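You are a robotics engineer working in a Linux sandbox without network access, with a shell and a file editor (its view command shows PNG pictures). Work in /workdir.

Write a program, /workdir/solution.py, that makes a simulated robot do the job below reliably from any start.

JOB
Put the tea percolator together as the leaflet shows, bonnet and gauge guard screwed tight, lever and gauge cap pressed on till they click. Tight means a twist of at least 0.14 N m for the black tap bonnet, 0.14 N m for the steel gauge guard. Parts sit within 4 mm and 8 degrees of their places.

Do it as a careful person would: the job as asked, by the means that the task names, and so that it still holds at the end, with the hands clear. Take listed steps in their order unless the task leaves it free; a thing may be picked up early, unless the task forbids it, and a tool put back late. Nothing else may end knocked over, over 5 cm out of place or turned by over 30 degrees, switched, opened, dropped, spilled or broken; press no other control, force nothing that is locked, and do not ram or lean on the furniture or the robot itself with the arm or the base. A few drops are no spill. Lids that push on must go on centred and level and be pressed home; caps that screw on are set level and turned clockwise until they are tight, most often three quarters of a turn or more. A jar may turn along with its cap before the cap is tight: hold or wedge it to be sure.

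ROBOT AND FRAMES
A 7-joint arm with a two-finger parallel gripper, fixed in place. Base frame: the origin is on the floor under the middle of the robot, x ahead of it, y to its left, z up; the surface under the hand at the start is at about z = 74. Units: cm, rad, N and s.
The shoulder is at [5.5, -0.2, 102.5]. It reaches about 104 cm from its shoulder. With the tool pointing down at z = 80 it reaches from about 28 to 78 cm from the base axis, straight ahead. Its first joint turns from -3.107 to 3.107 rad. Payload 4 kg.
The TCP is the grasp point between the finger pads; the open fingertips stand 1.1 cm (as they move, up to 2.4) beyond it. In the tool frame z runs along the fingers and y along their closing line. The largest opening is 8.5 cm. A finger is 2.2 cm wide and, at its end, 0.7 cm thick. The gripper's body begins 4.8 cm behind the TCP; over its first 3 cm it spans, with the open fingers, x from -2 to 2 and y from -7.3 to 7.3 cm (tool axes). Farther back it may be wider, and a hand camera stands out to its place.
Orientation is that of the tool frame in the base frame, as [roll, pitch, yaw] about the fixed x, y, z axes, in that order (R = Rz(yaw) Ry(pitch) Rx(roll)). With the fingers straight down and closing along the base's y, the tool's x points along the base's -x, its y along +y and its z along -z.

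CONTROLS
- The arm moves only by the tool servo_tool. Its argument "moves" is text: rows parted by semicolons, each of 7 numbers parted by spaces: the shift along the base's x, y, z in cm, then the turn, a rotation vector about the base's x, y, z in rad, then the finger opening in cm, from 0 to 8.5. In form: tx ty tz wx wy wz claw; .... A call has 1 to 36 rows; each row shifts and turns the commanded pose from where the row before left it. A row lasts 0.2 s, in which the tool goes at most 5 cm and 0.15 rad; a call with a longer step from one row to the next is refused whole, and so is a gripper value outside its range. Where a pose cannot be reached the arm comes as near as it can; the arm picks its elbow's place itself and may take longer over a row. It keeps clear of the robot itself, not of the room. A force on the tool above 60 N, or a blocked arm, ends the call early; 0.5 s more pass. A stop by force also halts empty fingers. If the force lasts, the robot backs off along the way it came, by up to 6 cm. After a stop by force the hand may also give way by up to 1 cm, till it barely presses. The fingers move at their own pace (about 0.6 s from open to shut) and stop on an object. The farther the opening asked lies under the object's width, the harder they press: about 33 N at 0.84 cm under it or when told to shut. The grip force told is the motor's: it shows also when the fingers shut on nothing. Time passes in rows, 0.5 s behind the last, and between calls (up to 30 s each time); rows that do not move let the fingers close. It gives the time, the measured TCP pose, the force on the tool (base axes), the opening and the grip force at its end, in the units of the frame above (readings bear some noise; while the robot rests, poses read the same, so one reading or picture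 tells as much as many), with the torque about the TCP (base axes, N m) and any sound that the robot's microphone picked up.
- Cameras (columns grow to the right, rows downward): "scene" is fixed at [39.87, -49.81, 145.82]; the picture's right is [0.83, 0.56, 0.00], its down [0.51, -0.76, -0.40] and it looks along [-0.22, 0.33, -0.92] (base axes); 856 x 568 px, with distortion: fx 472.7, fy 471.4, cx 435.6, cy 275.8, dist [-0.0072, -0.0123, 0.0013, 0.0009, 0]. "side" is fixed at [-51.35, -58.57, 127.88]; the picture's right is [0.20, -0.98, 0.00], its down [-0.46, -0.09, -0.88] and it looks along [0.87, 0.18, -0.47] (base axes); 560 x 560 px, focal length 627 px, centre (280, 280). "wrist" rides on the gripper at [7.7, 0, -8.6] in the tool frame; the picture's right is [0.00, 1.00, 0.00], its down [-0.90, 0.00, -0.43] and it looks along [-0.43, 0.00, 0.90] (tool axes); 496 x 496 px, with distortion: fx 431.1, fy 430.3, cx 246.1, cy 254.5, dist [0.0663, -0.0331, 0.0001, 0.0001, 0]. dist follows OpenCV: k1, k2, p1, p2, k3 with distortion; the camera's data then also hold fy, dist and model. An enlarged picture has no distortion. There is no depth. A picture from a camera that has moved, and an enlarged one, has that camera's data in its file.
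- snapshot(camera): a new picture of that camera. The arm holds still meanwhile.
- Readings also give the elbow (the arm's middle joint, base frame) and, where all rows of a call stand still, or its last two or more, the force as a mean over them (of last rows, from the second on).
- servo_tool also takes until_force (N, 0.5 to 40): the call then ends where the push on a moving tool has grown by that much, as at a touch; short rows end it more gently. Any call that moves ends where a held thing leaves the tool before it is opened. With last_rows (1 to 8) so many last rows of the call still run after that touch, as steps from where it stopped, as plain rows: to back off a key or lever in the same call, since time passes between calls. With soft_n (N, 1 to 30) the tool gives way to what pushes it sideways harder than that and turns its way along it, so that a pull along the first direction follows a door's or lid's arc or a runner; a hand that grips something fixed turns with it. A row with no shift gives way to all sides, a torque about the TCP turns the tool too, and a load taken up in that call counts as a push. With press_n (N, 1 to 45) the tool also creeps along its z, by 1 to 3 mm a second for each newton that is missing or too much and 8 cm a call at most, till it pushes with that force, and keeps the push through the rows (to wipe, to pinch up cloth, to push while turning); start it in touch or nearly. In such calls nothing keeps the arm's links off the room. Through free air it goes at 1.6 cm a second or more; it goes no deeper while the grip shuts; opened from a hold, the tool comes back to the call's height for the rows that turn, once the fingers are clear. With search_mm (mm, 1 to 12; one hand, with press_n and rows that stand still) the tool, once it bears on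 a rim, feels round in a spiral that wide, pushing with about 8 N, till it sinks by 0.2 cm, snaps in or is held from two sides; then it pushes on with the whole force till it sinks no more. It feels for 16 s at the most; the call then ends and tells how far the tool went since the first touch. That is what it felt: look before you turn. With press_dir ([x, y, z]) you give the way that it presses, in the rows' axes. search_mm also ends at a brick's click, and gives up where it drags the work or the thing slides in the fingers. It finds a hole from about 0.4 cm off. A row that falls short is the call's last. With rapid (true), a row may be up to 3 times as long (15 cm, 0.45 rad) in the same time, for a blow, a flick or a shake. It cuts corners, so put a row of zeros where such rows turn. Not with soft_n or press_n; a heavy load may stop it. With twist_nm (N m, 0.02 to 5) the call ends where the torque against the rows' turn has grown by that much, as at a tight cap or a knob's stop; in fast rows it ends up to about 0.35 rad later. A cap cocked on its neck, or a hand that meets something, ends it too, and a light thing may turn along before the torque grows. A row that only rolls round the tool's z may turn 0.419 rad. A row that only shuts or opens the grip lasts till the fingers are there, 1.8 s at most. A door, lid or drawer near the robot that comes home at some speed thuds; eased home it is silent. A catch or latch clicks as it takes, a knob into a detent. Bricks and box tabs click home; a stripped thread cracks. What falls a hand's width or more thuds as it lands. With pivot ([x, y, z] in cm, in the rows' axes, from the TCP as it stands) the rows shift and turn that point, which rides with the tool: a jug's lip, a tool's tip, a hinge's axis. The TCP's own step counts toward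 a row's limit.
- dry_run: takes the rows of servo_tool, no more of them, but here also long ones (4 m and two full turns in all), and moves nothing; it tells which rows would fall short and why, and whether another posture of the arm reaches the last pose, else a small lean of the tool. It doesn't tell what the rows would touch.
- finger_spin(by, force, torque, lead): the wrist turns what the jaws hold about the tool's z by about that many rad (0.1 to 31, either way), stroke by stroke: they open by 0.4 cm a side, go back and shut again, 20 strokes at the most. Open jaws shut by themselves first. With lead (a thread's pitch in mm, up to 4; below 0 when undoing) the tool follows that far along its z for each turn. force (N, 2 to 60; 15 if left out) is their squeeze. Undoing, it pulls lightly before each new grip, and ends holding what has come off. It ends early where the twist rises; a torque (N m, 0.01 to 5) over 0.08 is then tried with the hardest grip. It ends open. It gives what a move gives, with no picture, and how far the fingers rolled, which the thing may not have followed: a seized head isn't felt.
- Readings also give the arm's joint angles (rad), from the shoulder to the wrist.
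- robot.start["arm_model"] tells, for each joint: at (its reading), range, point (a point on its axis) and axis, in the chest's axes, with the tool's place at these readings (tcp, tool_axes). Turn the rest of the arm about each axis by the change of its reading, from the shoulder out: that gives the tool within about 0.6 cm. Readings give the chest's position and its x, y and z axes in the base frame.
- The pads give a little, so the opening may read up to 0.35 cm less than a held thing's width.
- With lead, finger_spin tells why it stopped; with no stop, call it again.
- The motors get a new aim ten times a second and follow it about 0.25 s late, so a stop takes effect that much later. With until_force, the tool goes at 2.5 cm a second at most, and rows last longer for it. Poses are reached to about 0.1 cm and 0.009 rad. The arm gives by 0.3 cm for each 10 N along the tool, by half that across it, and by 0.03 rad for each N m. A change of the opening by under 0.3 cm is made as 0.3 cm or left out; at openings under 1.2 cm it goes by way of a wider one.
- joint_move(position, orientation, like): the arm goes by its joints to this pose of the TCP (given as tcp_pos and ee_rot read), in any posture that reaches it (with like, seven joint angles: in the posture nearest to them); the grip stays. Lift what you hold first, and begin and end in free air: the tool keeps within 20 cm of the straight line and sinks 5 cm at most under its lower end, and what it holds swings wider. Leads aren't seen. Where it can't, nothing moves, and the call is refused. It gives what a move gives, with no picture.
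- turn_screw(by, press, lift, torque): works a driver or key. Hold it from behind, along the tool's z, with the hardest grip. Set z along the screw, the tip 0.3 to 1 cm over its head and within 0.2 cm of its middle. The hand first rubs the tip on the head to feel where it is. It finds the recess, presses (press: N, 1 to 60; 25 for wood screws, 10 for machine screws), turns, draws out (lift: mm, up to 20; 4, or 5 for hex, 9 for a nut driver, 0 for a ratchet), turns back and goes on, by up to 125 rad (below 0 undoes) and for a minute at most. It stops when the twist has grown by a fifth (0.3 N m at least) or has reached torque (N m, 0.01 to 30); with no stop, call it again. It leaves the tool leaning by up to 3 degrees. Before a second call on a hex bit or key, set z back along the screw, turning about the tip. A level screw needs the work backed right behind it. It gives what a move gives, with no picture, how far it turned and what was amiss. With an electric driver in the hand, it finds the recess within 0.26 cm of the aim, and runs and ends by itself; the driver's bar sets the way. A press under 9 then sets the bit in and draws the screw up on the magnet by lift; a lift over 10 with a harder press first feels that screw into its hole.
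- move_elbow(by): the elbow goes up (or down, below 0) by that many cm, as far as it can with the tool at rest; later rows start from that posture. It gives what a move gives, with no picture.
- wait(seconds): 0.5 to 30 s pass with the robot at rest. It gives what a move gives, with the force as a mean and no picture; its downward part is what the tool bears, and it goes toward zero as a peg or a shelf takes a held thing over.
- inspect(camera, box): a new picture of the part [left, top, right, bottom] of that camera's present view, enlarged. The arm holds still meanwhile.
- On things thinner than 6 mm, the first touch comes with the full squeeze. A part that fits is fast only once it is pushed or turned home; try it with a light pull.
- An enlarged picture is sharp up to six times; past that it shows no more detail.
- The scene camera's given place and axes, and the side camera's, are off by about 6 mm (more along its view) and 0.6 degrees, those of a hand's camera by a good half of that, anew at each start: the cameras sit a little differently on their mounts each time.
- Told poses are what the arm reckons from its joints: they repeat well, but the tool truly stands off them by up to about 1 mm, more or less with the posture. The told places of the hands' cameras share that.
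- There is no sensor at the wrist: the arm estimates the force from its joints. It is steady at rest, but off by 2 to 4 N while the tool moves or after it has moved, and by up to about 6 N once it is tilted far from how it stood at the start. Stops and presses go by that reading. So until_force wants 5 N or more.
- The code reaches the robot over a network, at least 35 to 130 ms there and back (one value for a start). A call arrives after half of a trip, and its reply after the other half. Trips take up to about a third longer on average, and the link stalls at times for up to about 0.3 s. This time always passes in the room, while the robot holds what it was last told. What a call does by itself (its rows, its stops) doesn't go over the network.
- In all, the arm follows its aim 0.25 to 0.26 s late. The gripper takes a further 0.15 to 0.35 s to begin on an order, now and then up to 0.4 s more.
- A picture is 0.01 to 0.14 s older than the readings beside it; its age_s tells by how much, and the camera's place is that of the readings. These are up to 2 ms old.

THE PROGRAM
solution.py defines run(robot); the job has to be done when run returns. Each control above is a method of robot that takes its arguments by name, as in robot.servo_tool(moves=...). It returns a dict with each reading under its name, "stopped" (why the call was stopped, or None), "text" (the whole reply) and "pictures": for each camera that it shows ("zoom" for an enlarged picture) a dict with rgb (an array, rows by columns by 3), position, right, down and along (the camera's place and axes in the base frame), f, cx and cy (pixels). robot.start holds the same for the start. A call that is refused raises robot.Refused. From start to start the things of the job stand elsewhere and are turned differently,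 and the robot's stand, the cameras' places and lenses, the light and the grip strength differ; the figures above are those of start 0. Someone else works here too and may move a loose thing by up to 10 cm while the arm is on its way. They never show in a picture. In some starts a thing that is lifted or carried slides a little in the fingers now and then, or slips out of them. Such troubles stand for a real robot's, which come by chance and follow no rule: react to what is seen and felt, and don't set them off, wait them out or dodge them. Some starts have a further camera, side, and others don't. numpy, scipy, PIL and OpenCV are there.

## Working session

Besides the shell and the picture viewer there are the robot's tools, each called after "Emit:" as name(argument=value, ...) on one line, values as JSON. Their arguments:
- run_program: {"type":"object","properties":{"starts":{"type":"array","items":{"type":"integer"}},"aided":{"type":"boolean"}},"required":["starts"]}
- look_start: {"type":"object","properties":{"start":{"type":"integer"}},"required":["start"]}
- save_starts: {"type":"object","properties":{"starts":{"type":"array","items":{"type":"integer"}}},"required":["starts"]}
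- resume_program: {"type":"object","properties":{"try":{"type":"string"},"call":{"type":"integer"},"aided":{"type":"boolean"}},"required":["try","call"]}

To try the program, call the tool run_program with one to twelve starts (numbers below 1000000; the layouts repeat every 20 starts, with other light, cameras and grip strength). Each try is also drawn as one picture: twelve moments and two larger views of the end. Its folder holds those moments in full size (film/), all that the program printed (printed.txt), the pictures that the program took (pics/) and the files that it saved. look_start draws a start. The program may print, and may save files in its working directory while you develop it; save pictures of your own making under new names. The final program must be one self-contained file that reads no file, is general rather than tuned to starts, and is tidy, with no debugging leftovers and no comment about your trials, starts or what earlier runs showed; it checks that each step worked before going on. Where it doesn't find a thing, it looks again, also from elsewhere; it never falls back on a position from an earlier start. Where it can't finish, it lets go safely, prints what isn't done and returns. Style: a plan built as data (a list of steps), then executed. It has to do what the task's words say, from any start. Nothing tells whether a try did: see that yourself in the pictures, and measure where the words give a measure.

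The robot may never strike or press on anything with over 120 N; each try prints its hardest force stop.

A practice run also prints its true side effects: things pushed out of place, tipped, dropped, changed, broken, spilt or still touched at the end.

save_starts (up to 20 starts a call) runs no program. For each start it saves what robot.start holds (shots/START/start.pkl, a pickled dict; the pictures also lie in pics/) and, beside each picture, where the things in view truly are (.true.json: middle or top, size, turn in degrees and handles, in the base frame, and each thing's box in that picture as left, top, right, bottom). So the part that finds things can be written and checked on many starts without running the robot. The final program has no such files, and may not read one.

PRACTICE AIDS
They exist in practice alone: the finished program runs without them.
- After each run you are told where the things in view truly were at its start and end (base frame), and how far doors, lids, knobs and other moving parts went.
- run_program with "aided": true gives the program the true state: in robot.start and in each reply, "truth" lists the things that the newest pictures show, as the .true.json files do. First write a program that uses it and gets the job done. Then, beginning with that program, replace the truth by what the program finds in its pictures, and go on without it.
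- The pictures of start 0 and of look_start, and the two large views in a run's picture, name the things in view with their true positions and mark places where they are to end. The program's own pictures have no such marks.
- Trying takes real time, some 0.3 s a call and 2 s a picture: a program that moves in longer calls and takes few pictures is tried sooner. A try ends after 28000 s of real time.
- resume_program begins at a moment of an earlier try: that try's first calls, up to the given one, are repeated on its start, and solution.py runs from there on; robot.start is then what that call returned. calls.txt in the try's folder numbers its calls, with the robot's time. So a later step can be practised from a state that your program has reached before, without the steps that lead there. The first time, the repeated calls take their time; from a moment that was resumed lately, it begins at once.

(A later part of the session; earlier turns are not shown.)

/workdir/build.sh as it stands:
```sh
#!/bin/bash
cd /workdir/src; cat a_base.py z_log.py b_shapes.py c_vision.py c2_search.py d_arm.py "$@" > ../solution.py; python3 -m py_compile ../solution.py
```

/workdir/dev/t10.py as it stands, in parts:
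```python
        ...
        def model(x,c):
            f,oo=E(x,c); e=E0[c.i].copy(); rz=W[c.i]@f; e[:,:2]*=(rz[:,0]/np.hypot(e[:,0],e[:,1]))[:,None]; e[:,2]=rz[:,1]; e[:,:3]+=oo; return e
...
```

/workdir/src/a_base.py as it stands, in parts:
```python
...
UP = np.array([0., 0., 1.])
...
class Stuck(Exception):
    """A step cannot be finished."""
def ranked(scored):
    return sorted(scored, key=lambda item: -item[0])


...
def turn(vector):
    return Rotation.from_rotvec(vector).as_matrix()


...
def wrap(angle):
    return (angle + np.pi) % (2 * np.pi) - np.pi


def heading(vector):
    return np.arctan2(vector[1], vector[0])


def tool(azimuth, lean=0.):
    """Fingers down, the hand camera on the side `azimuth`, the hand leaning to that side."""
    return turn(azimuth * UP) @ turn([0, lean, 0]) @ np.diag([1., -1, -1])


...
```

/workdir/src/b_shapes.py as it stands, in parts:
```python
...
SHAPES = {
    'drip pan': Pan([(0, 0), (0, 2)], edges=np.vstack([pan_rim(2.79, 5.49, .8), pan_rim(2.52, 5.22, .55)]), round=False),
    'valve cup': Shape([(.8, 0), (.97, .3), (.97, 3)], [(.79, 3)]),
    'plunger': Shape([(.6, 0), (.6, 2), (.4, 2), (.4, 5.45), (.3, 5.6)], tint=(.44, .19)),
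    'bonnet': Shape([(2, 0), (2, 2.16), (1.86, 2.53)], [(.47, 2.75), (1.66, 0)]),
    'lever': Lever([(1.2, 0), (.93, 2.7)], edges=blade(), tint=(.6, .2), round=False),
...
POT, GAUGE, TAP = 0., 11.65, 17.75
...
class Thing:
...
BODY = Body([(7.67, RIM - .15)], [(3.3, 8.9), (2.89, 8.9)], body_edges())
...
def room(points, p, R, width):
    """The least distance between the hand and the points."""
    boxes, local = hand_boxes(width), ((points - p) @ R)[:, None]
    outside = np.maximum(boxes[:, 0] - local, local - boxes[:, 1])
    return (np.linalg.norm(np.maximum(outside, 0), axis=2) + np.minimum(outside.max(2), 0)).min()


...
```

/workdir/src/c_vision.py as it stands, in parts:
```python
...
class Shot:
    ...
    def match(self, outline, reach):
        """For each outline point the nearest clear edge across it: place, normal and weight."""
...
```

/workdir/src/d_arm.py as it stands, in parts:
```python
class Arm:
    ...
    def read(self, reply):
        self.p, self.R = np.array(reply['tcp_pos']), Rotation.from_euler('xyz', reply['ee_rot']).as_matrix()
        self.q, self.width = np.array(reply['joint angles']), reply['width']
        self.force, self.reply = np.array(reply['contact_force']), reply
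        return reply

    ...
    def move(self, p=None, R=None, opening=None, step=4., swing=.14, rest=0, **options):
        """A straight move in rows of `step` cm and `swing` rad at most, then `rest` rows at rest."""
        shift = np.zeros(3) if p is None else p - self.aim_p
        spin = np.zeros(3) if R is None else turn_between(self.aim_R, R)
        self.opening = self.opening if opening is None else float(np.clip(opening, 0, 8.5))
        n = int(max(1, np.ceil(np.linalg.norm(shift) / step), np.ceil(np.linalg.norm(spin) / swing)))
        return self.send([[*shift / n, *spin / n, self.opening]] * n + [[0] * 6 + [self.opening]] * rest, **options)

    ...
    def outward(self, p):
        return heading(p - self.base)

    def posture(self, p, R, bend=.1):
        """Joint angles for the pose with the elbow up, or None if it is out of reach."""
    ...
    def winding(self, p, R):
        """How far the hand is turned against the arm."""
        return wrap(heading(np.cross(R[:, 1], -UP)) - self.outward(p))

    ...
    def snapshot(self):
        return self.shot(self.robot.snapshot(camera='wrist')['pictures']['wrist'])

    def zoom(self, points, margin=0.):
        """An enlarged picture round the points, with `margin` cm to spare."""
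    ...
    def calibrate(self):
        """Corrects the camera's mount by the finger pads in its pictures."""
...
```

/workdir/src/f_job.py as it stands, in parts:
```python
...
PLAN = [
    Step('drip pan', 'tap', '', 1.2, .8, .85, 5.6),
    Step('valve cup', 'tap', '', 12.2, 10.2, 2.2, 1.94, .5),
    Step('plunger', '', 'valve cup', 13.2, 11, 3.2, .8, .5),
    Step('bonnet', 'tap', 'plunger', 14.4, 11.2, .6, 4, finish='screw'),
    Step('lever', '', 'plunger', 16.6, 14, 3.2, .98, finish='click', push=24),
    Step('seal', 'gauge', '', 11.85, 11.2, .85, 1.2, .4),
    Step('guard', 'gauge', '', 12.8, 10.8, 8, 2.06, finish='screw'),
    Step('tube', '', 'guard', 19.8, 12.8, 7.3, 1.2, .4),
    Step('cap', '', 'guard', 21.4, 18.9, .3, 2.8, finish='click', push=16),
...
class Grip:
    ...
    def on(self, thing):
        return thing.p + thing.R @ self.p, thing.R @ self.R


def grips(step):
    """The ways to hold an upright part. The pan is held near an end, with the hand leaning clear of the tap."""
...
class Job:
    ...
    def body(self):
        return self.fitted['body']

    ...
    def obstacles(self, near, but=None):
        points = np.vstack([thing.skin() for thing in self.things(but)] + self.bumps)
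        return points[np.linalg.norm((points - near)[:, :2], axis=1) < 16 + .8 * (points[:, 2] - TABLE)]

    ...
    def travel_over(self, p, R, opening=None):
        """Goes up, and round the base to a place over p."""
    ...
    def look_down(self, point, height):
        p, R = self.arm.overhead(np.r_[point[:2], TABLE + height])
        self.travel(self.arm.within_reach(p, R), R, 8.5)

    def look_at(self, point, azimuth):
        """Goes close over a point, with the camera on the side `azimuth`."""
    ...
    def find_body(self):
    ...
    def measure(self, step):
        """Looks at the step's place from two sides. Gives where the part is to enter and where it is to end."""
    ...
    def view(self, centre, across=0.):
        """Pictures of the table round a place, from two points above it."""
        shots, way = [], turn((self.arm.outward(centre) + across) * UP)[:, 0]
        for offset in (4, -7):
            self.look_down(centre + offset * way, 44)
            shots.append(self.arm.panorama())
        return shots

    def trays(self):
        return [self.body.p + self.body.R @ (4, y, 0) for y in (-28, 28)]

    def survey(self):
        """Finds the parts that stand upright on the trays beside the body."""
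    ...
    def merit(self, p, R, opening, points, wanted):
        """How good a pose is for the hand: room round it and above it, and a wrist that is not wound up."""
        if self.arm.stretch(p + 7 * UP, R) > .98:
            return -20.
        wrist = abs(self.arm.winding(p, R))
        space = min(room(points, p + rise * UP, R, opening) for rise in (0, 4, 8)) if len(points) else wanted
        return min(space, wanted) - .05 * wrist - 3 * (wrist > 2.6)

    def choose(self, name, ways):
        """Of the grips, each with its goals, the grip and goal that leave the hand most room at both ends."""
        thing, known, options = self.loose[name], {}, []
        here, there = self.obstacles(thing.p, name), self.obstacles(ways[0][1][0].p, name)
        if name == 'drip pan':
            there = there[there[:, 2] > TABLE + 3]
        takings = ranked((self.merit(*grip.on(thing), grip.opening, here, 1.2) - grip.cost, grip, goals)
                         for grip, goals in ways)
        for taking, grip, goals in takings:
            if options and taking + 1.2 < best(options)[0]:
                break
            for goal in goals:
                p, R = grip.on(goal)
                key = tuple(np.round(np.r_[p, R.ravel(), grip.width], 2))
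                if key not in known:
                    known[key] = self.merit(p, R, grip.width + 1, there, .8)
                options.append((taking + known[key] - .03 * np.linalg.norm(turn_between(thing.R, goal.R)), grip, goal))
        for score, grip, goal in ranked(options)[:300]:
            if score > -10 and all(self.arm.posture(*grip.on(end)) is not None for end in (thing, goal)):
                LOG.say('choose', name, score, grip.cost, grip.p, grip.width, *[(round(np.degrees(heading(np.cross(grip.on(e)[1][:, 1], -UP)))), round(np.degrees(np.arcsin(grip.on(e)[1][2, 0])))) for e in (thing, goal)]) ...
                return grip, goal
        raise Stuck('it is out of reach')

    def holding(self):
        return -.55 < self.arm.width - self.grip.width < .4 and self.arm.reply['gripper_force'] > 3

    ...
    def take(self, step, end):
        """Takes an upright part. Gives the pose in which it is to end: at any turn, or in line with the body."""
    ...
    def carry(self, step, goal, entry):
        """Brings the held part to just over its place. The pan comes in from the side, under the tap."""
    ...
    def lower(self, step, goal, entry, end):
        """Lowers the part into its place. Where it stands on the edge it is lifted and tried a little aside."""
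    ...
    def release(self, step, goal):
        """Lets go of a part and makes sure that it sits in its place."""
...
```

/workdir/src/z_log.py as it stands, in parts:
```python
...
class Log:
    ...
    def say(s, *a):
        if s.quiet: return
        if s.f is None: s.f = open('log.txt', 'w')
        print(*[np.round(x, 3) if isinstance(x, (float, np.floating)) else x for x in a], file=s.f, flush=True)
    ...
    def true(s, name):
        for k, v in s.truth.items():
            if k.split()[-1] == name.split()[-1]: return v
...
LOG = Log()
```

```bash
cd /workdir; cat dev/load.py; cat > dev/r1.py <<'EOF'
exec(open('/workdir/dev/load.py').read()); exec(open('/workdir/src/d_arm.py').read()); exec(open('/workdir/src/f_job.py').read())
class Rb: start=pickle.load(open('/workdir/shots/1/start.pkl','rb'))
job=Job(Rb); arm=job.arm
print(np.array(arm.model['range']))
job.fitted['body']=Thing(BODY,np.array([46.425,9.011,74.]),turn(np.pi*UP))
pan=job.loose['drip pan']=Thing(SHAPES['drip pan'],np.array([43.93,-13.54,74.4]))
goal=Thing(pan.shape,np.array([28.55,9,74.8]))
there=job.obstacles(goal.p,'drip pan'); there=there[there[:,2]>77]
for g in grips(PLAN[0])[::2]:
    print(np.round(g.p,1),[ (round(arm.winding(*g.on(e)),2), round(job.merit(*g.on(e),6.6,there,.8),2), arm.posture(*g.on(e)) is not None) for e in (pan,goal)])
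EOF
python3 dev/r1.py 2>&1 | sed 's/np.float64//g'; cd runs; grep -E '^(choose|TROUBLE|close|examine) ' 034_start63/log.txt | sed 's/  */ /g' | sed -E 's/^(close[^[]*\[\([^)]*\), \([^)]*\), \([^)]*\)).*\)\]/\1/' | tail -22 | cut -c1-170; ls 034_start63/o*close*; grep -E '^body' 034_start63/log.txt | tail -1
```

```text
import os, json, glob, sys
for f in ('a_base','z_log','b_shapes','c_vision','c2_search','d_arm'):
    exec(open(f'/workdir/src/{f}.py').read())
LOG.quiet=True
def show(ims, cols=4, name='m'):
    h = max(i.shape[0] for i in ims); w = max(i.shape[1] for i in ims); cols=min(cols,len(ims))
    M = np.zeros((h * ((len(ims) + cols - 1) // cols), w * cols, 3), np.uint8)
    for k, i in enumerate(ims): M[k // cols * h:k // cols * h + i.shape[0], k % cols * w:k % cols * w + i.shape[1]] = i
    cv2.imwrite(f'/workdir/pics/{name}.png', M[..., ::-1])
def draw(shot, E, scale=1, gamma=.7, rad=7):
    im = (255 * (np.clip(shot.rgb,0,255) / 255) ** gamma).astype(np.uint8); im = cv2.resize(im, None, fx=scale, fy=scale, interpolation=cv2.INTER_CUBIC)
    if len(E):
      for u in (shot.pixels(E[:, :3]) + .5) * scale - .5:
        if np.abs(u).max() < 5000: cv2.circle(im, tuple(np.round(u * 8).astype(int)), rad, (0, 255, 0), -1, cv2.LINE_AA, 3)
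    return im
def truth(k):
    T={}
    for f in glob.glob(f'/workdir/shots/{k%20}/pics/*.true.json'):
        for t in json.load(open(f))['things']: T[t['name'].split()[-1]]=t
    return T
def true_body(k):
    t=truth(k)['percolator']; R=turn(np.radians(t['yaw']+270)*UP); return Thing(BODY,np.r_[t['centre'][:2],74]-R[:,0]*6.75,R)
def panos(run):
    S=pickle.load(open(f'/workdir/runs/{run}/shots.pkl','rb')); out=[]
    for s in S:
        if 'position' in s: continue
        sh=Shot(dict(s,rgb=cv2.imread(f"/workdir/runs/{run}/pano{s['n']:03d}.jpg")[...,::-1]),s['eye'],s['axes']); sh.hand=s['hand']; sh.truth={k.split()[-1]:v for k,v in s['truth'].items()}; sh.n=s['n']; out.append(sh)
    return out
def zooms(run):
    S=pickle.load(open(f'/workdir/runs/{run}/shots.pkl','rb')); out={}
    for s in S:
        f=glob.glob(f"/workdir/runs/{run}/z{s['n']:03d}.jpg")+glob.glob(f"/workdir/runs/{run}/pics/{s['n']:03d}_*.png")
        if 'position' in s and f: out[s['n']]=(s,f[0])
    return out
def get(Z,n):
    s,f=Z[n]; sh=Shot(dict(s,rgb=cv2.imread(f)[...,::-1]),s['eye'],s['axes']); sh.hand=s['hand']; sh.truth={k.split()[-1]:v for k,v in s['truth'].items()}; sh.n=n; return sh
[[-3.054  3.054]
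 [-2.199  2.199]
 [-3.054  3.054]
 [ 0.035  2.531]
 [-3.054  3.054]
 [-2.042  2.042]
 [-3.054  3.054]]
[0.  3.9 3. ] [((-1.32), (0.27), True), ((-2.09), (0.7), True)]
[0.  4.2 3. ] [((-1.33), (-1.74), True), ((-2.1), (0.69), True)]
[0.  4.6 3.1] [((-1.34), (-3.71), True), ((-2.11), (0.69), True)]
[0.  4.5 3. ] [((-1.34), (-0.79), True), ((-2.11), (0.69), True)]
[0.  4.8 3.1] [((-1.34), (-3.7), True), ((-2.12), (0.69), True)]
[0.  4.7 3. ] [((-1.34), (-0.52), True), ((-2.12), (0.69), True)]
[0. 5. 3.] [((-1.35), (-2.5), True), ((-2.13), (0.69), True)]
[0.  5.4 3.1] [((-1.36), (-3.77), True), ((-2.14), (0.69), True)]
[ 0.  -4.1  3. ] [((2.01), (0.7), True), ((1.36), (0.73), False)]
[ 0.  -4.4  3.1] [((2.01), (0.7), True), ((1.37), (0.73), False)]
[ 0.  -4.3  3. ] [((2.01), (0.7), True), ((1.37), (0.73), False)]
[ 0.  -4.6  3. ] [((2.02), (0.7), True), ((1.38), (0.73), False)]
[ 0.  -5.   3.1] [((2.02), (0.7), True), ((1.39), (0.73), False)]
[ 0.  -4.9  3. ] [((2.02), (0.7), True), ((1.39), (0.73), False)]
[ 0.  -5.2  3.1] [((2.03), (0.7), True), ((1.4), (0.73), False)]
examine plunger [ 22.911 -31.589 84.999] [-0.017 -0.004 -0.001] 15.0 0.728 1 err [-0.09 0.01 -0. ] tilt 0
choose bonnet 1.954 0.0 [0. 0. 2.817] 4 (-90, 0) (-75, 0)
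examine bonnet [ 23. -67.474 74.43 ] [-0.003 0.033 0.03 ] 0.0 0.796 1 err [ 0. 0.03 -0.11] tilt 0
examine bonnet [ 23.01 -67.505 74.545] [ 0.01 -0.031 0.115] 0.0 0.782 1 err [ 0.01 -0.01 0.01] tilt 0
TROUBLE the arm is stopped on its way # 233
close bonnet [(0.5, 107), (0.46, 71), (0.44, 75) [ 27.104 -33.819 86.626] err [ 2.9 6.68 10.43] tilt 0
choose bonnet 0.568 -0.414 [-1.691 -0.01 3.18 ] 4.0 (-136, -45) (-76, 62)
TROUBLE the fingers meet something # 254
close bonnet [(0.49, 74), (0.45, 90), (0.44, 90) [ 22.768 -30.496 86.505] err [-1.43 10. 10.31] tilt 0
choose bonnet 1.911 -0.786 [-1.079 -0.002 3.195] 4.0 (44, -24) (-76, 50)
examine bonnet [ 21.587 -31.427 86.162] [-0.307 -0.086 0.005] 43.563 0.325 1 err [-1.74 9.92 10.31] tilt 0
TROUBLE it is not in the fingers # 278
close bonnet [(0.48, 83), (0.47, 79), (0.46, 78) [ 25.153 -33.576 87.622] err [ 0.95 6.92 11.42] tilt 0
choose bonnet 1.291 -0.936 [-1.168 0.001 2.826] 4.0 (43, -27) (-77, 56)
TROUBLE the fingers meet something # 301
close bonnet [(0.45, 74), (0.44, 83), (0.4, 84) [ 24.728 -35.248 86.531] err [ 0.53 5.25 10.33] tilt 0
choose bonnet 0.875 -0.886 [-1.077 0.001 2.944] 4.0 (43, -24) (-77, 50)
TROUBLE the fingers meet something # 323
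close bonnet [(0.44, 80), (0.43, 75), (0.41, 96) [ 27.684 -38.519 86.797] err [ 3.48 1.98 10.6 ] tilt 0
close bonnet [(0.57, 87), (0.51, 157), (0.49, 179) [ 21.339 -31.116 74.522] err [-2.86 9.38 -1.68] tilt 0
choose bonnet 1.368 -0.936 [-1.204 0.001 2.771] 4.0 (-135, -29) (-75, 58)
TROUBLE the fingers meet something # 367
034_start63/o082_close.jpg
034_start63/o128_close.jpg
034_start63/o250_close.jpg
034_start63/o272_close.jpg
034_start63/o297_close.jpg
034_start63/o319_close.jpg
034_start63/o341_close.jpg
034_start63/o363_close.jpg
body 0.728 0.747 0.379 0.83 [ 35.627 -44.09   74.006] 134.889
```

```bash
cd /workdir/runs; python3 - <<'EOF'
import glob,re,collections
D=collections.defaultdict(list)
for f in glob.glob('02[67]_*/log.txt'):
    for l in open(f):
        m=re.match(r'choose ([a-z ]+) (\S+) (\S+) ',l)
        if m: D[m[1]].append((float(m[2]),float(m[3])))
for k,v in D.items(): print(k,min(a for a,b in v),min(b for a,b in v))
EOF
sed -n 1,200p ../dev/l1.py | head -20 | cut -c1-250; ls -d 029* 030* 031* 032*
```

```text
drip pan 1.068 0.656
valve cup 1.19 0.224
plunger 1.191 0.791
bonnet 1.177 0.611
lever 1.144 0.68
seal 1.19 0.196
guard 1.19 0.792
tube 1.19 0.298
cap 1.19 0.667
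stem 1.19 0.791
basket 1.19 0.753
cover 1.19 0.79
lid 1.19 0.79
exec(open('/workdir/dev/load.py').read())
CASES=[]
for run in ('029_start10','030_start13','031_start6','032_start1'):
    P=panos(run); T=P[-1].truth
    for name,t in T.items():
        if t[2] and t[2]>20 and name!='lid':
            k=min(range(0,len(P),2),key=lambda k:np.linalg.norm((P[k].eye+P[k+1].eye)[:2]/2-t[0][:2]))
            CASES.append((run,[n for n in SHAPES if n.endswith(name)][0],P[k:k+2],t,T))
    del P
def crop(shot,c,half=5.5,size=260,E=None):
    u=shot.pixels(c); r=half*shot.per_cm(np.array(c)); k=size/(2*r)
    im=cv2.warpAffine((255*(shot.rgb/255)**.7).astype(np.uint8),np.array([[k,0,size/2-k*u[0]],[0,k,size/2-k*u[1]]]),(size,size),flags=cv2.INTER_CUBIC)
    if E is not None:
        for v in (shot.pixels(E[:,:3])-u)*k+size/2:
            if np.abs(v).max()<3000: cv2.circle(im,tuple(np.round(v*8).astype(int)),6,(0,255,0),-1,cv2.LINE_AA,3)
    return im
if __name__=='__main__':
    show([crop(S[0],t[0],max(3.2,SHAPES[n].height*.6)) for r,n,S,t,T in CASES],5)
029_start10
030_start13
031_start6
032_start1
```

```bash
cd /workdir; python3 - <<'EOF'
s=open('src/f_job.py').read()
def rep(a,b,cnt=1):
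    global s
    assert s.count(a)==cnt,(a,s.count(a))
    s=s.replace(a,b)
rep("12.2, 10.2, 2.2, 1.94, .5)","12.2, 10.2, 2.2, 1.94, .8)")
rep("13.2, 11, 3.2, .8, .5)","13.2, 11, 3.2, .8, .6)")
rep("11.85, 11.2, .85, 1.2, .4)","11.85, 11.2, .85, 1.2, .55)")
rep("19.8, 12.8, 7.3, 1.2, .4)","19.8, 12.8, 7.3, 1.2, .55)")
rep("return -.55 < self.arm.width - self.grip.width < .4 and self.arm.reply['gripper_force'] > 3",
    "return self.grip.width / 2 < self.arm.width < self.grip.width + .4 and self.arm.reply['gripper_force'] > 2")
rep('''        space = min(room(points, p + rise * UP, R, opening) for rise in (0, 4, 8)) if len(points) else wanted
        return min(space, wanted) - .05 * wrist - 3 * (wrist > 2.6)
''','''        space = min(room(points, p + rise * UP, R, opening) for rise in (0, 4, 8))
        return min(space, wanted) - .05 * wrist - 3 * (wrist > 2.6) - 20 * (space < -.1)
''')
a=s.index("        for score, grip, goal in ranked(options)[:300]:"); b=s.index("    def holding(")
s=s[:a]+'''        options = [(grip, goal) for score, grip, goal in ranked(options)[:200] if score > -10]
        if not options:
            raise Stuck('the hand cannot get at it')
        easy = ((grip, goal) for grip, goal in options
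                if all(self.arm.posture(*grip.on(end)) is not None for end in (thing, goal)))
        grip, goal = next(easy, options[0])
        LOG.say('choose', name, grip.cost, grip.p, grip.width, *[(round(np.degrees(heading(np.cross(grip.on(e)[1][:, 1], -UP)))), round(np.degrees(np.arcsin(grip.on(e)[1][2, 0])))) for e in (thing, goal)], self.merit(*grip.on(thing), grip.opening, here, 1.2), self.merit(*grip.on(goal), grip.width + 1, there, .8))  #DEV
        return grip, goal

'''+s[b:]
open('src/f_job.py','w').write(s)
s=open('src/b_shapes.py').read()
rep("np.minimum(outside.max(2), 0)).min()","np.minimum(outside.max(2), 0)).min(initial=9)")
open('src/b_shapes.py','w').write(s)
EOF
cat > src/e_data.py <<'EOF'


def run(robot):
    robot = LOG.wrap(robot)
    job = Job(robot); arm = job.arm
    arm.calibrate(); job.find_body(); job.measure(PLAN[0]); job.survey()
    job.check_neighbours = lambda: None
    spots = job.trays() + [job.body.p + job.body.R @ (16, 0, 0)]
    rng = np.random.default_rng(int(abs(robot.start['tcp_pos'][0] * 1000 + job.body.p[0] * 1000)))
    def truth_things():
        robot.snapshot(camera='scene')
        for step in PLAN:
            t = LOG.true(step.part); sh = SHAPES[step.part]
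            if step.part not in job.loose or np.linalg.norm(job.loose[step.part].middle - t['centre']) > .6:
                job.loose[step.part] = Thing(sh, np.array(t['centre']) - sh.height / 2 * UP)
    truth_things()
    for step in PLAN[:10]:
        try:
            end = job.body.p + job.body.R @ ((TAP, GAUGE, POT)[(PLAN.index(step) > 4) + (PLAN.index(step) > 8)], 0, 0)
            if LOG.true(step.part)['tilt'] > 5: continue
            goal = job.take(step, end)
            if step.part == 'drip pan':
                job.carry(step, goal, end); job.lower(step, goal, end, end); job.release(step, goal); job.fitted.pop(step.part); job.loose[step.part] = goal
                LOG.say('BEFORE', LOG.n); job.view(spots[2]); continue
            arm.move(np.r_[arm.p[:2], 93.])
            to = (spots[2], job.last['drip pan'].p if False else spots[0], spots[1])[rng.integers(3)] if rng.uniform() < .4 else np.mean([job.loose[n].p for n in ('guard', 'bonnet', 'tube', 'lever') if n in job.loose], 0)
            to = to + np.r_[rng.uniform(-5, 5, 2), 0]
            R = tool(arm.outward(to), rng.choice([-1, 1]) * .7)
            job.travel_over(to, tool(arm.outward(to)))
            if np.linalg.norm((to - job.body.p)[:2]) > 24: arm.move(np.r_[arm.p[:2], 96.], R)
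            else: arm.move(np.r_[arm.p[:2], 104.], R)
            job.held = LOG.held = None
            arm.move(opening=min(step.width + 2, 8.5), rest=12)
            job.look_down(to, 44); arm.snapshot()
        except (Trouble, Stuck) as why:
            print(step.part, why); job.held = None; arm.move(opening=min(step.width + 2, 8.5), rest=3)
        truth_things()
    LOG.say('AFTER', LOG.n)
    for spot in spots: job.view(spot)
    truth_things(); out = ''
    for step in PLAN[1:10]:
        t = LOG.true(step.part); c = np.array(t['centre']); sh = SHAPES[step.part]
        out += '%s %s %d; ' % (step.part[-5:], t['tilt'], c[2])
        if c[2] < 73: continue
        c = c + rng.uniform(-.5, .5, 3)
        try:
            ns = []
            for side in 0, 2.1, -2.1:
                job.look_at(np.r_[c[:2], t['foot_top_z'][1]], arm.outward(c) + side)
                arm.zoom(c, sh.reach + 1.5); ns.append(LOG.n)
            LOG.say('CASE', step.part, '|', *ns, '|', LOG.true(step.part))
        except Trouble as why: print(step.part, why)
    print(out)
EOF
./build.sh f_job.py e_data.py
```

```text
(no output)
```

Emit:
run_program(starts=[61,64,65,66,67,68], aided=true)

```text
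start 61: the program ran to its end; ended at 617 s after 366 calls; force stops 0; side effects: pot tube on the floor; picture: runs/037_start61/film.png
truly, at the start (base frame, cm): tea percolator middle [39.5, 9.0, 85.2], turned -90.0 degrees; white valve cup middle [54.5, -9.0, 75.9], turned -90.0 degrees; brass plunger middle [29.5, -10.0, 77.2], turned -90.0 degrees; orange gauge seal middle [54.2, -29.3, 75.2], turned -90.0 degrees; clear gauge tube middle [29.5, -16.0, 78.7], turned -90.0 degrees; steel riser stem middle [29.8, -27.0, 80.8], turned -90.0 degrees; steel tea basket middle [52.5, 44.0, 76.4], turned -90.0 degrees; steel basket cover middle [52.5, 30.0, 75.7], turned -90.0 degrees; percolator lid middle [35.0, 37.0, 76.8], turned -90.0 degrees; grey drip pan middle [44.0, -13.5, 75.4], turned -90.0 degrees; black tap bonnet middle [54.0, -16.5, 75.8], turned -90.0 degrees; red tap lever middle [54.2, -23.0, 77.5], turned -90.0 degrees; steel gauge guard middle [37.5, -22.5, 78.9], turned -90.0 degrees; blue gauge cap middle [37.5, -29.2, 75.9], turned -90.0 degrees; teal parts tray middle [42.0, 37.0, 74.7], turned -90.0 degrees
truly, at the end (base frame, cm): tea percolator middle [39.5, 9.0, 85.2], turned -90.0 degrees; white valve cup middle [24.2, 1.6, 75.0], turned -81.0 degrees; brass plunger middle [40.5, -13.3, 75.0], turned -121.0 degrees; orange gauge seal middle [36.8, 20.3, 74.6], turned -119.0 degrees; clear gauge tube middle [29.0, 28.7, 0.6], turned -57.0 degrees; steel riser stem middle [36.9, 5.1, 81.2], turned -33.0 degrees; steel tea basket middle [52.5, 44.0, 76.4], turned -90.0 degrees; steel basket cover middle [52.5, 30.0, 75.7], turned -90.0 degrees; percolator lid middle [35.0, 37.0, 76.8], turned -90.0 degrees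; grey drip pan middle [29.1, 9.1, 76.1], turned -89.0 degrees; black tap bonnet middle [41.5, 25.4, 75.8], turned -118.0 degrees; red tap lever middle [38.7, -8.0, 75.6], turned -12.0 degrees; steel gauge guard middle [43.0, 4.6, 86.5], turned -34.0 degrees; blue gauge cap middle [37.4, 16.7, 75.5], turned 48.0 degrees; teal parts tray middle [42.0, -19.0, 75.1], turned -90.0 degrees; teal parts tray middle [42.0, 37.0, 74.7], turned -90.0 degrees
SLID drip pan [ 0.13  0.   -0.31] [0.07 0.04 0.04] 1 # 66
SLID drip pan [-0.12 -0.   -0.05] [ 0.01 -0.    0.22] 1 # 74
SLID drip pan [-0.09  0.01  0.48] [0.09 0.03 0.41] 2 # 106
drip pan it does not go in
bonnet the arm cannot get there: it found no way there; nothing moved
valve cup the arm does not get there
e cup 90 75; unger 94 75; onnet 180 75; lever 89 75; seal 90 74; guard 0 86; tube 90 0; cap 180 75; stem 0 81;

start 64: the program ran to its end; ended at 493 s after 299 calls; force stops 0; side effects: pot lever on the floor; pot seal on the floor; picture: runs/037_start64/film.png
truly, at the start (base frame, cm): tea percolator middle [34.4, -42.7, 85.2], turned -133.0 degrees; white valve cup middle [32.2, -66.1, 75.9], turned -135.0 degrees; brass plunger middle [13.8, -49.1, 77.2], turned -135.0 degrees; orange gauge seal middle [17.6, -80.2, 75.2], turned -135.0 degrees; clear gauge tube middle [9.6, -53.4, 78.7], turned -135.0 degrees; steel riser stem middle [2.0, -61.4, 80.8], turned -135.0 degrees; steel tea basket middle [70.7, -22.4, 76.4], turned 85.0 degrees; steel basket cover middle [61.9, -35.5, 75.7], turned -129.0 degrees; percolator lid middle [52.7, -19.0, 76.8], turned -129.0 degrees; grey drip pan middle [21.6, -61.9, 75.4], turned -135.0 degrees; black tap bonnet middle [26.5, -71.1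, 75.8], turned -135.0 degrees; red tap lever middle [22.1, -75.8, 77.5], turned -135.0 degrees; steel gauge guard middle [10.6, -63.6, 78.9], turned -135.0 degrees; blue gauge cap middle [5.9, -68.4, 75.9], turned -135.0 degrees; teal parts tray middle [16.3, -64.3, 75.1], turned -135.0 degrees
truly, at the end (base frame, cm): tea percolator middle [34.4, -42.7, 85.2], turned -133.0 degrees; white valve cup middle [20.3, -44.2, 74.9], turned -30.0 degrees; brass plunger middle [16.9, -58.5, 75.0], turned 102.0 degrees; orange gauge seal middle [9.8, -52.9, 0.6], turned -98.0 degrees; clear gauge tube middle [20.3, -2.8, 5.2], turned -70.0 degrees; steel riser stem middle [18.5, -63.0, 80.8], turned -123.0 degrees; steel tea basket middle [70.7, -22.4, 76.4], turned 85.0 degrees; steel basket cover middle [61.9, -35.5, 75.7], turned -129.0 degrees; percolator lid middle [52.7, -19.0, 76.8], turned -129.0 degrees; grey drip pan middle [26.5, -35.2, 75.8], turned -133.0 degrees; black tap bonnet middle [56.4, -18.6, 78.5], turned -93.0 degrees; red tap lever middle [16.8, -25.7, 1.0], turned -28.0 degrees; steel gauge guard middle [19.9, -9.6, 9.1], turned -100.0 degrees; blue gauge cap middle [18.2, -48.7, 75.7], turned -134.0 degrees; teal parts tray middle [16.3, -64.3, 75.1], turned -135.0 degrees; striped towel middle [7.3, -96.6, 75.5], its own corners [[19.0, -103.2, 74.1], [5.9, -80.7, 74.1], [-8.4, -95.6, 74.1], [10.3, -112.5, 74.4]], 34% lying open
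e cup 90 74; unger 94 75; onnet 90 78; lever 92 1; seal 90 0; guard 0 9; tube 90 5; cap 96 75; stem 0 80;

start 65: the program ran to its end; ended at 512 s after 317 calls; force stops 0; side effects: pot cap on the floor; pot stem on the floor; pot bonnet is still touched; picture: runs/037_start65/film.png
truly, at the start (base frame, cm): tea percolator middle [39.5, -1.0, 85.2], turned -90.0 degrees; white valve cup middle [54.9, -18.9, 75.9], turned -90.0 degrees; brass plunger middle [29.9, -19.8, 77.2], turned -90.0 degrees; orange gauge seal middle [54.5, -39.2, 75.2], turned -90.0 degrees; clear gauge tube middle [29.9, -25.8, 78.7], turned -90.0 degrees; steel riser stem middle [30.2, -36.8, 80.8], turned -90.0 degrees; steel tea basket middle [53.0, 33.9, 76.4], turned -90.0 degrees; steel basket cover middle [53.8, 21.4, 75.7], turned -143.0 degrees; percolator lid middle [35.5, 26.9, 76.8], turned -90.0 degrees; grey drip pan middle [44.4, -23.3, 75.4], turned -90.0 degrees; black tap bonnet middle [54.4, -26.4, 75.8], turned -90.0 degrees; red tap lever middle [54.6, -32.9, 77.5], turned -90.0 degrees; steel gauge guard middle [37.9, -32.3, 78.9], turned -90.0 degrees; blue gauge cap middle [37.8, -39.0, 75.9], turned -90.0 degrees; teal parts tray middle [42.4, -28.8, 75.1], turned -90.0 degrees
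truly, at the end (base frame, cm): tea percolator middle [39.5, -1.0, 85.2], turned -90.0 degrees; white valve cup middle [36.0, -4.4, 75.7], turned -100.0 degrees; brass plunger middle [54.0, -27.4, 75.0], turned 9.0 degrees; orange gauge seal middle [30.7, -24.5, 76.8], turned -141.0 degrees; clear gauge tube middle [39.2, -19.0, 75.0], turned -154.0 degrees; steel riser stem middle [23.4, -31.0, 1.5], turned -70.0 degrees; steel tea basket middle [53.0, 33.9, 76.4], turned -90.0 degrees; steel basket cover middle [53.8, 21.4, 75.7], turned -143.0 degrees; percolator lid middle [35.5, 26.9, 76.8], turned -90.0 degrees; grey drip pan middle [28.6, -0.9, 75.8], turned -89.0 degrees; black tap bonnet middle [11.4, -6.5, 75.9], turned -15.0 degrees; red tap lever middle [40.4, -31.4, 75.4], turned 29.0 degrees; steel gauge guard middle [32.8, -10.2, 75.3], turned 127.0 degrees; blue gauge cap middle [9.8, -24.6, 1.5], turned -9.0 degrees; teal parts tray middle [42.4, -28.8, 75.1], turned -90.0 degrees
bonnet the arm does not get there
e cup 90 75; unger 94 75; onnet 90 75; lever 92 75; seal 90 76; guard 93 75; tube 90 75; cap 0 1; stem 99 1;

start 66: the program ran to its end; ended at 597 s after 348 calls; force stops 0; side effects: none; picture: runs/037_start66/film.png
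truly, at the start (base frame, cm): tea percolator middle [39.5, -1.0, 85.2], turned -90.0 degrees; white valve cup middle [54.5, -19.0, 75.9], turned -90.0 degrees; brass plunger middle [29.5, -20.0, 77.2], turned -90.0 degrees; orange gauge seal middle [54.2, -39.3, 75.2], turned -90.0 degrees; clear gauge tube middle [29.5, -26.0, 78.7], turned -90.0 degrees; steel riser stem middle [29.8, -37.0, 80.8], turned -90.0 degrees; steel tea basket middle [52.8, 33.4, 76.4], turned -90.0 degrees; steel basket cover middle [54.1, 21.1, 75.7], turned -150.0 degrees; percolator lid middle [35.3, 26.2, 76.8], turned -90.0 degrees; grey drip pan middle [44.0, -23.5, 75.4], turned -90.0 degrees; black tap bonnet middle [54.0, -26.5, 75.8], turned -90.0 degrees; red tap lever middle [54.2, -33.0, 77.5], turned -90.0 degrees; steel gauge guard middle [37.5, -32.5, 78.9], turned -90.0 degrees; blue gauge cap middle [37.5, -39.2, 75.9], turned -90.0 degrees; teal parts tray middle [42.3, 26.3, 74.7], turned -90.0 degrees
truly, at the end (base frame, cm): tea percolator middle [39.5, -1.0, 85.2], turned -90.0 degrees; white valve cup middle [40.7, -29.1, 75.3], turned 49.0 degrees; brass plunger middle [44.9, -27.8, 75.0], turned -124.0 degrees; orange gauge seal middle [32.6, -35.8, 75.0], turned 13.0 degrees; clear gauge tube middle [42.6, 37.6, 75.0], turned -59.0 degrees; steel riser stem middle [23.7, -10.8, 75.3], turned -66.0 degrees; steel tea basket middle [52.8, 33.4, 76.4], turned -90.0 degrees; steel basket cover middle [54.1, 21.1, 75.7], turned -150.0 degrees; percolator lid middle [35.3, 26.2, 76.8], turned -90.0 degrees; grey drip pan middle [28.6, -0.9, 75.8], turned -90.0 degrees; black tap bonnet middle [41.6, -32.8, 75.8], turned -91.0 degrees; red tap lever middle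 [29.6, -32.0, 75.4], turned -129.0 degrees; steel gauge guard middle [37.6, -27.6, 75.7], turned 13.0 degrees; blue gauge cap middle [74.6, -17.0, 75.3], turned -112.0 degrees; teal parts tray middle [42.0, -29.0, 75.1], turned -90.0 degrees; teal parts tray middle [42.3, 26.3, 74.7], turned -90.0 degrees
e cup 90 75; unger 94 75; onnet 0 75; lever 92 75; seal 90 75; guard 93 75; tube 90 75; cap 96 75; stem 101 75;

start 67: the program ran to its end; ended at 616 s after 347 calls; force stops 0; side effects: none; picture: runs/037_start67/film.png
truly, at the start (base frame, cm): tea percolator middle [29.0, -37.6, 85.2], turned -138.0 degrees; white valve cup middle [25.1, -59.0, 75.9], turned -135.0 degrees; brass plunger middle [6.7, -42.1, 77.2], turned -135.0 degrees; orange gauge seal middle [10.6, -73.2, 75.2], turned -135.0 degrees; clear gauge tube middle [2.5, -46.3, 78.7], turned -135.0 degrees; steel riser stem middle [-5.1, -54.3, 80.8], turned -135.0 degrees; steel tea basket middle [62.2, -19.1, 76.4], turned -134.0 degrees; steel basket cover middle [52.4, -29.1, 75.7], turned -134.0 degrees; percolator lid middle [44.8, -11.9, 76.8], turned -134.0 degrees; grey drip pan middle [14.5, -54.8, 75.4], turned -135.0 degrees; black tap bonnet middle [19.5, -64.0, 75.8], turned -135.0 degrees; red tap lever middle [15.0, -68.7, 77.5], turned -135.0 degrees; steel gauge guard middle [3.6, -56.6, 78.9], turned -135.0 degrees; blue gauge cap middle [-1.2, -61.3, 75.9], turned -135.0 degrees; teal parts tray middle [9.2, -57.3, 75.1], turned -135.0 degrees
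truly, at the end (base frame, cm): tea percolator middle [29.0, -37.6, 85.2], turned -138.0 degrees; white valve cup middle [9.0, -58.7, 75.9], turned -147.0 degrees; brass plunger middle [14.0, -63.6, 75.0], turned -7.0 degrees; orange gauge seal middle [45.4, -24.8, 75.0], turned -109.0 degrees; clear gauge tube middle [9.2, -52.0, 75.0], turned 170.0 degrees; steel riser stem middle [4.3, -63.7, 80.8], turned -136.0 degrees; steel tea basket middle [62.2, -19.1, 76.4], turned -134.0 degrees; steel basket cover middle [52.4, -29.1, 75.7], turned -134.0 degrees; percolator lid middle [44.8, -11.9, 76.8], turned -134.0 degrees; grey drip pan middle [21.8, -29.6, 75.8], turned -138.0 degrees; black tap bonnet middle [10.8, -56.3, 76.4], turned 70.0 degrees; red tap lever middle [0.5, -55.3, 75.6], turned -94.0 degrees; steel gauge guard middle [4.5, -54.2, 75.7], turned 179.0 degrees; blue gauge cap middle [56.6, -24.1, 75.7], turned -103.0 degrees; teal parts tray middle [9.2, -57.3, 75.1], turned -135.0 degrees; striped towel middle [0.2, -89.5, 75.5], its own corners [[11.9, -96.2, 74.1], [-1.1, -73.7, 74.1], [-15.5, -88.5, 74.1], [3.2, -105.4, 74.4]], 34% lying open
SLID drip pan [-0.12  0.    0.49] [ 0.04 -0.04  0.56] 7 # 49
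e cup 0 75; unger 94 75; onnet 90 76; lever 89 75; seal 90 75; guard 93 75; tube 90 75; cap 96 75; stem 0 80;

start 68: the program ran to its end; ended at 572 s after 344 calls; force stops 0; side effects: none; picture: runs/037_start68/film.png
truly, at the start (base frame, cm): tea percolator middle [27.2, -35.7, 85.2], turned -135.0 degrees; white valve cup middle [25.6, -58.6, 75.9], turned -135.0 degrees; brass plunger middle [7.1, -41.8, 77.2], turned -135.0 degrees; orange gauge seal middle [11.1, -72.9, 75.2], turned -135.0 degrees; clear gauge tube middle [2.9, -46.0, 78.7], turned -135.0 degrees; steel riser stem middle [-4.6, -54.1, 80.8], turned -135.0 degrees; steel tea basket middle [60.1, -18.2, 76.4], turned 157.0 degrees; steel basket cover middle [51.3, -30.0, 75.7], turned -135.0 degrees; percolator lid middle [43.8, -12.7, 76.8], turned -135.0 degrees; grey drip pan middle [15.0, -54.4, 75.4], turned -135.0 degrees; black tap bonnet middle [20.0, -63.6, 75.8], turned -135.0 degrees; red tap lever middle [15.6, -68.4, 77.5], turned -135.0 degrees; steel gauge guard middle [4.0, -56.3, 78.9], turned -135.0 degrees; blue gauge cap middle [-0.7, -61.0, 75.9], turned -135.0 degrees; teal parts tray middle [9.7, -56.9, 75.1], turned -135.0 degrees
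truly, at the end (base frame, cm): tea percolator middle [27.2, -35.7, 85.2], turned -135.0 degrees; white valve cup middle [12.2, -65.1, 75.3], turned 11.0 degrees; brass plunger middle [58.6, -23.5, 75.0], turned -117.0 degrees; orange gauge seal middle [6.5, -58.4, 75.0], turned -133.0 degrees; clear gauge tube middle [23.5, -30.6, 76.8], turned -108.0 degrees; steel riser stem middle [38.2, -20.4, 75.9], turned -96.0 degrees; steel tea basket middle [60.1, -18.2, 76.4], turned 157.0 degrees; steel basket cover middle [51.3, -30.0, 75.7], turned -135.0 degrees; percolator lid middle [43.9, -12.7, 76.8], turned -135.0 degrees; grey drip pan middle [19.6, -27.9, 75.8], turned -135.0 degrees; black tap bonnet middle [13.9, -51.3, 75.8], turned -131.0 degrees; red tap lever middle [12.6, -59.1, 75.4], turned 10.0 degrees; steel gauge guard middle [11.7, -39.6, 76.4], turned 9.0 degrees; blue gauge cap middle [21.3, -52.0, 75.7], turned -158.0 degrees; teal parts tray middle [48.8, -17.7, 74.7], turned -135.0 degrees
e cup 90 75; unger 94 75; onnet 0 75; lever 92 75; seal 90 75; guard 84 76; tube 70 76; cap 96 75; stem 99 75;
```

```bash
cd /workdir/runs; awk '/^choose drip/{p=1} p{print} /^choose valve/{exit}' 037_start61/log.txt | sed 's/  */ /g; s/M \[[^]]*\]//; s/q7 [^ ]* //; s/\[.mean force[^]]*\]..//; s/; the commanded.*//' | cut -c1-210 | head -48
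```

```text
choose drip pan 0.0 [ 0. -3.938 2.96 ] 5.6 (90, 10) (90, 10) 1.1 0.732
 #41 servo 16 [ 43.83 -17.46 102.43] err [-0.06 -0.03 0.03] [0.001 0.001 0.003] F [0.9, 3.1, 1.3]  w 7.23 0.0 t 65.4
 #42 servo 5 [ 43.71 -17.5 83.49] err [-0.18 -0.07 0.09] [0.003 0.001 0.004] F [1.5, 0.1, 0.7]  w 7.23 0.1 t 67.8
examine drip pan [ 44.019 -13.555 74.387] [ 0.119 -0.064 -0.013] -0.168 0.925 1 err [ 0.02 -0.06 -0.01] tilt 0
 #44 servo 8 {'until_force': 10} [ 43.82 -17.56 77.5 ] err [-0.19 -0.07 0.15] [0.003 0.003 0.004] F [1.0, 0.3, 1.0]  w 7.23 0.0 t 71.2
examine drip pan [ 43.968 -13.576 74.302] [-0.051 -0.021 -0.085] -0.05 0.933 1 err [-0.03 -0.08 -0.1 ] tilt 0
 #46 servo 5 [ 43.84 -17.58 77.54] err [-0.17 -0.09 0.19] [0.003 0.001 0.003] F [0.9, 0.5, 3.4]  w 5.61 39.0 t 73.5 | None 
 #47 servo 2 {'until_force': 15} [ 43.92 -17.57 80.47] err [-0.09 -0.08 0.12] [0.001 0.001 0.003] F [0.6, -0.3, -1.1]  w 5.61 38.1 t 75.5
 #48 servo 7 [ 43.76 -17.62 105.24] err [-0.16 -0.05 0.13] [0.003 0.001 0.003] F [-1.7, 0.6, -0.3]  w 5.61 38.5 t 77.6
 #49 servo 7 [ 28.62 -4.14 105.19] err [-0.14 -0.09 0.08] [-0.002 -0. 0. ] F [1.8, -0.7, 0.2]  w 5.61 38.3 t 79.7
 #50 servo 6 [28.58 -4.15 84.93] err [-0.18 -0.1 0.17] [-0.004 -0. 0.002] F [3.9, -0.5, 2.2]  w 5.61 38.3 t 81.5
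in hand drip pan [-0.039 0. 0.151] -0.231 0.852 true offset [ 0.139 -0.036 -0.015] 0 w 5.61 38.3
 #52 servo 6 {'until_force': 8} [28.65 -4.1 78.88] err [-0.11 -0.05 0.12] [-0.002 0.002 0.003] F [0.9, 1.2, 0.4]  w 5.61 38.4 t 84.9
 #53 servo 11 {'until_force': 8} [28.8 0.4 79.02] err [ 0.12 -4.55 0.26] [0.007 0.004 0.001] F [0.4, -1.4, -0.9]  w 5.61 38.2 t 90.2 | None ['out of reach, approached as far as the arm can: row 6 (row 6: joint 
 #54 servo 3 [28.87 1.6 79.08] err [ 0.19 -3.35 0.32] [0.005 0.005 0.003] F [0.8, 0.2, -0.4]  w 5.61 38.0 t 91.0 | None ['out of reach, approached as far as the arm can: row 1 (row 1: joint 3, 4 at its end (1 i
 #55 servo 2 [29.02 2.3 79.05] err [ 0.28 -1.65 0.19] [0.004 0.007 0.003] F [-0.2, 0.1, 1.2]  w 5.61 38.5 t 91.9 | None ['out of reach, approached as far as the arm can: row 1 (row 1: joint 3, 4 at its end (1 i
 #56 servo 2 [29.04 3.02 79.06] err [ 0.19 -0.61 0.15] [0.004 0.005 0.003] F [1.2, -2.2, -0.3]  w 5.61 38.3 t 92.7 | None ['out of reach, approached as far as the arm can: row 1 (row 1: joint 3, 4 at its end (1
 #57 servo 6 {'until_force': 6} [29.2 3.01 78.46] err [ 0.16 -0.01 0.9 ] [0. 0. 0.] F [1.2, 1.8, 0.8]  w 5.61 38.5 t 94.2 | stopped in row 4: the force on the tool changed by as much as was asked []
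touch drip pan [ 0.49 -1.929 1.312] 0.8
in hand drip pan [0.039 0. 0.002] 0.773 0.527 true offset [ 0.151 -0.045 0.052] 0 w 5.61 38.5
 #59 servo 9 {'press_n': 11, 'press_dir': [0, 0, -1]} [29.25 3. 78.44] err [ 0.05 -0.01 -0.02] [ 0.001 -0.005 0.001] F [-0.4, 1.9, 11.0]  w 5.61 38.7 t 97.0 | None 
 #60 servo 1 [29.24 3. 78.43] err [-0.01 0. -0.01] [0.002 0.002 0. ] F [1.2, -0.2, 3.5]  w 5.61 39.0 t 98.6
NUDGED drip pan [ 0.533 -1.93 1.294] 0.8
 #61 servo 1 {'until_force': 15} [29.17 3.05 78.55] err [-0.08 0.05 -0.18] [-0.003 0.011 -0. ] F [0.4, -0.4, -0.5]  w 5.61 37.8 t 99.5
 #62 servo 2 [29.12 3.48 78.68] err [ 0.36 -1.62 -0.27] [-0. 0.011 0.004] F [0.2, -1.4, 0.9]  w 5.61 38.4 t 100.3 | None ['out of reach, approached as far as the arm can: row 1 (row 1: joint 3, 4 at its end (1 
 #63 servo 2 [29.19 3.73 78.79] err [ 0.38 -0.92 0.05] [-0. 0.011 0.004] F [0.3, -2.1, -1.4]  w 5.61 38.2 t 101.1 | None ['out of reach, approached as far as the arm can: row 1 (row 1: joint 3, 4 at its end (1 
 #64 servo 2 [29.29 3.91 78.86] err [ 0.35 -0.53 0.08] [0.007 0.005 0.004] F [1.6, -2.8, -1.4]  w 5.61 38.3 t 103.0 | None ['out of reach, approached as far as the arm can: row 1 (row 1: joint 3, 4 at its end (
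 #65 servo 5 {'until_force': 6} [29.32 3.98 78.45] err [0.03 0.07 1.09] [0. 0. 0.] F [0.5, -0.5, 0.2]  w 5.61 38.7 t 104.3 | stopped in row 3: the force on the tool changed by as much as was asked []
touch drip pan [ 0.606 -0.95 1.314] 0.8
in hand drip pan [ 0.211 0. -0.303] 4.967 0.348 true offset [0.074 0.038 0.04 ] 1 w 5.61 38.7
 #67 servo 9 {'press_n': 11, 'press_dir': [0, 0, -1]} [29.32 3.98 78.42] err [ 0. 0. -0.03] [-0.002 -0.005 0. ] F [-1.0, 0.7, 13.2]  w 5.61 38.3 t 107.1 | None 
 #68 servo 1 [29.33 3.95 78.45] err [ 0.01 -0.03 0.03] [ 0.004 0.007 -0.001] F [0.6, 0.5, 1.4]  w 5.61 38.5 t 108.0
NUDGED drip pan [ 0.614 -0.822 1.66 ] 0.8
 #69 servo 1 {'until_force': 15} [29.33 3.95 78.44] err [ 0.01 -0.03 0.09] [ 0.002 0.003 -0. ] F [0.5, 1.0, 3.1]  w 5.61 38.3 t 109.0
 #70 servo 2 [29.33 3.97 78.44] err [ 0.66 -0.92 -0.25] [0.087 0.008 0.004] F [0.2, 0.6, 3.8]  w 5.61 38.1 t 109.8 | None ['out of reach, approached as far as the arm can: row 1 (row 1: joint 3, 4 at its end (1
 #71 servo 2 [29.3 4.03 78.45] err [ 0.42 -0.56 -0.23] [0.087 0.009 0.002] F [1.6, -0.4, 1.8]  w 5.61 38.2 t 110.7 | None ['out of reach, approached as far as the arm can: row 1 (row 1: joint 3, 4 at its end (1
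 #72 servo 2 [29.31 4.3 78.75] err [ 0.32 -0.14 0.14] [0.052 0.007 0.002] F [1.2, -3.0, 3.6]  w 5.61 38.4 t 111.7 | None ['out of reach, approached as far as the arm can: row 1 (row 1: joint 3, 4 at its end (1 
 #73 servo 6 {'until_force': 6} [29.36 4.33 78.48] err [0.05 0.03 1.23] [0. 0. 0.] F [-1.1, 1.3, 0.5]  w 5.61 37.7 t 113.1 | stopped in row 3: the force on the tool changed by as much as was asked []
touch drip pan [ 0.645 -0.568 1.507] 0.8
in hand drip pan [-0.254 -0.005 -0.067] -7.995 0.433 true offset [ 0.013 -0.002 0.222] 1 w 5.61 37.7
 #75 servo 9 {'press_n': 11, 'press_dir': [0, 0, -1]} [29.41 4.31 78.44] err [ 0.05 -0.02 -0.04] [ 0.002 -0.003 0.004] F [-2.8, 0.3, 10.5]  w 5.61 38.2 t 115.9 | None 
 #76 servo 1 [29.4 4.29 78.47] err [-0.01 -0.02 0.03] [-0.002 0.003 -0.002] F [0.7, 0.9, 3.9]  w 5.61 38.2 t 116.7
NUDGED drip pan [ 0.675 -0.869 1.528] 0.8
 #77 servo 1 {'until_force': 15} [29.41 4.3 78.5 ] err [ 0. -0.01 -0. ] [-0.005 0.005 -0.001] F [0.4, 1.4, 2.0]  w 5.61 38.5 t 117.5
 #78 servo 2 [29.37 4.38 78.46] err [ 0.48 -0.55 0.26] [-0.086 0.004 0.005] F [0.9, -1.0, 2.8]  w 5.61 39.1 t 118.6 | None ['out of reach, approached as far as the arm can: row 1 (row 1: joint 3, 4 at its end (
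 #79 servo 2 [29.4 4.61 78.48] err [ 0.37 -0.15 0.2 ] [-0.044 0.002 0.001] F [0.3, -1.4, 6.8]  w 5.61 38.8 t 119.6 | None ['out of reach, approached as far as the arm can: row 1 (row 1: joint 3, 4 at its end (1
 #80 servo 2 [29.41 4.68 78.52] err [ 0.27 -0.08 0.18] [-0.018 -0. -0.001] F [0.6, -1.9, 8.1]  w 5.61 38.2 t 120.7
 #81 servo 5 {'until_force': 6} [29.4 4.7 78.53] err [ 0.26 -0.06 1.69] [-0.018 0.002 -0.001] F [0.8, -0.8, 1.4]  w 5.61 38.4 t 121.8 | stopped in row 2: the force on the tool changed by as much as was asked []
```

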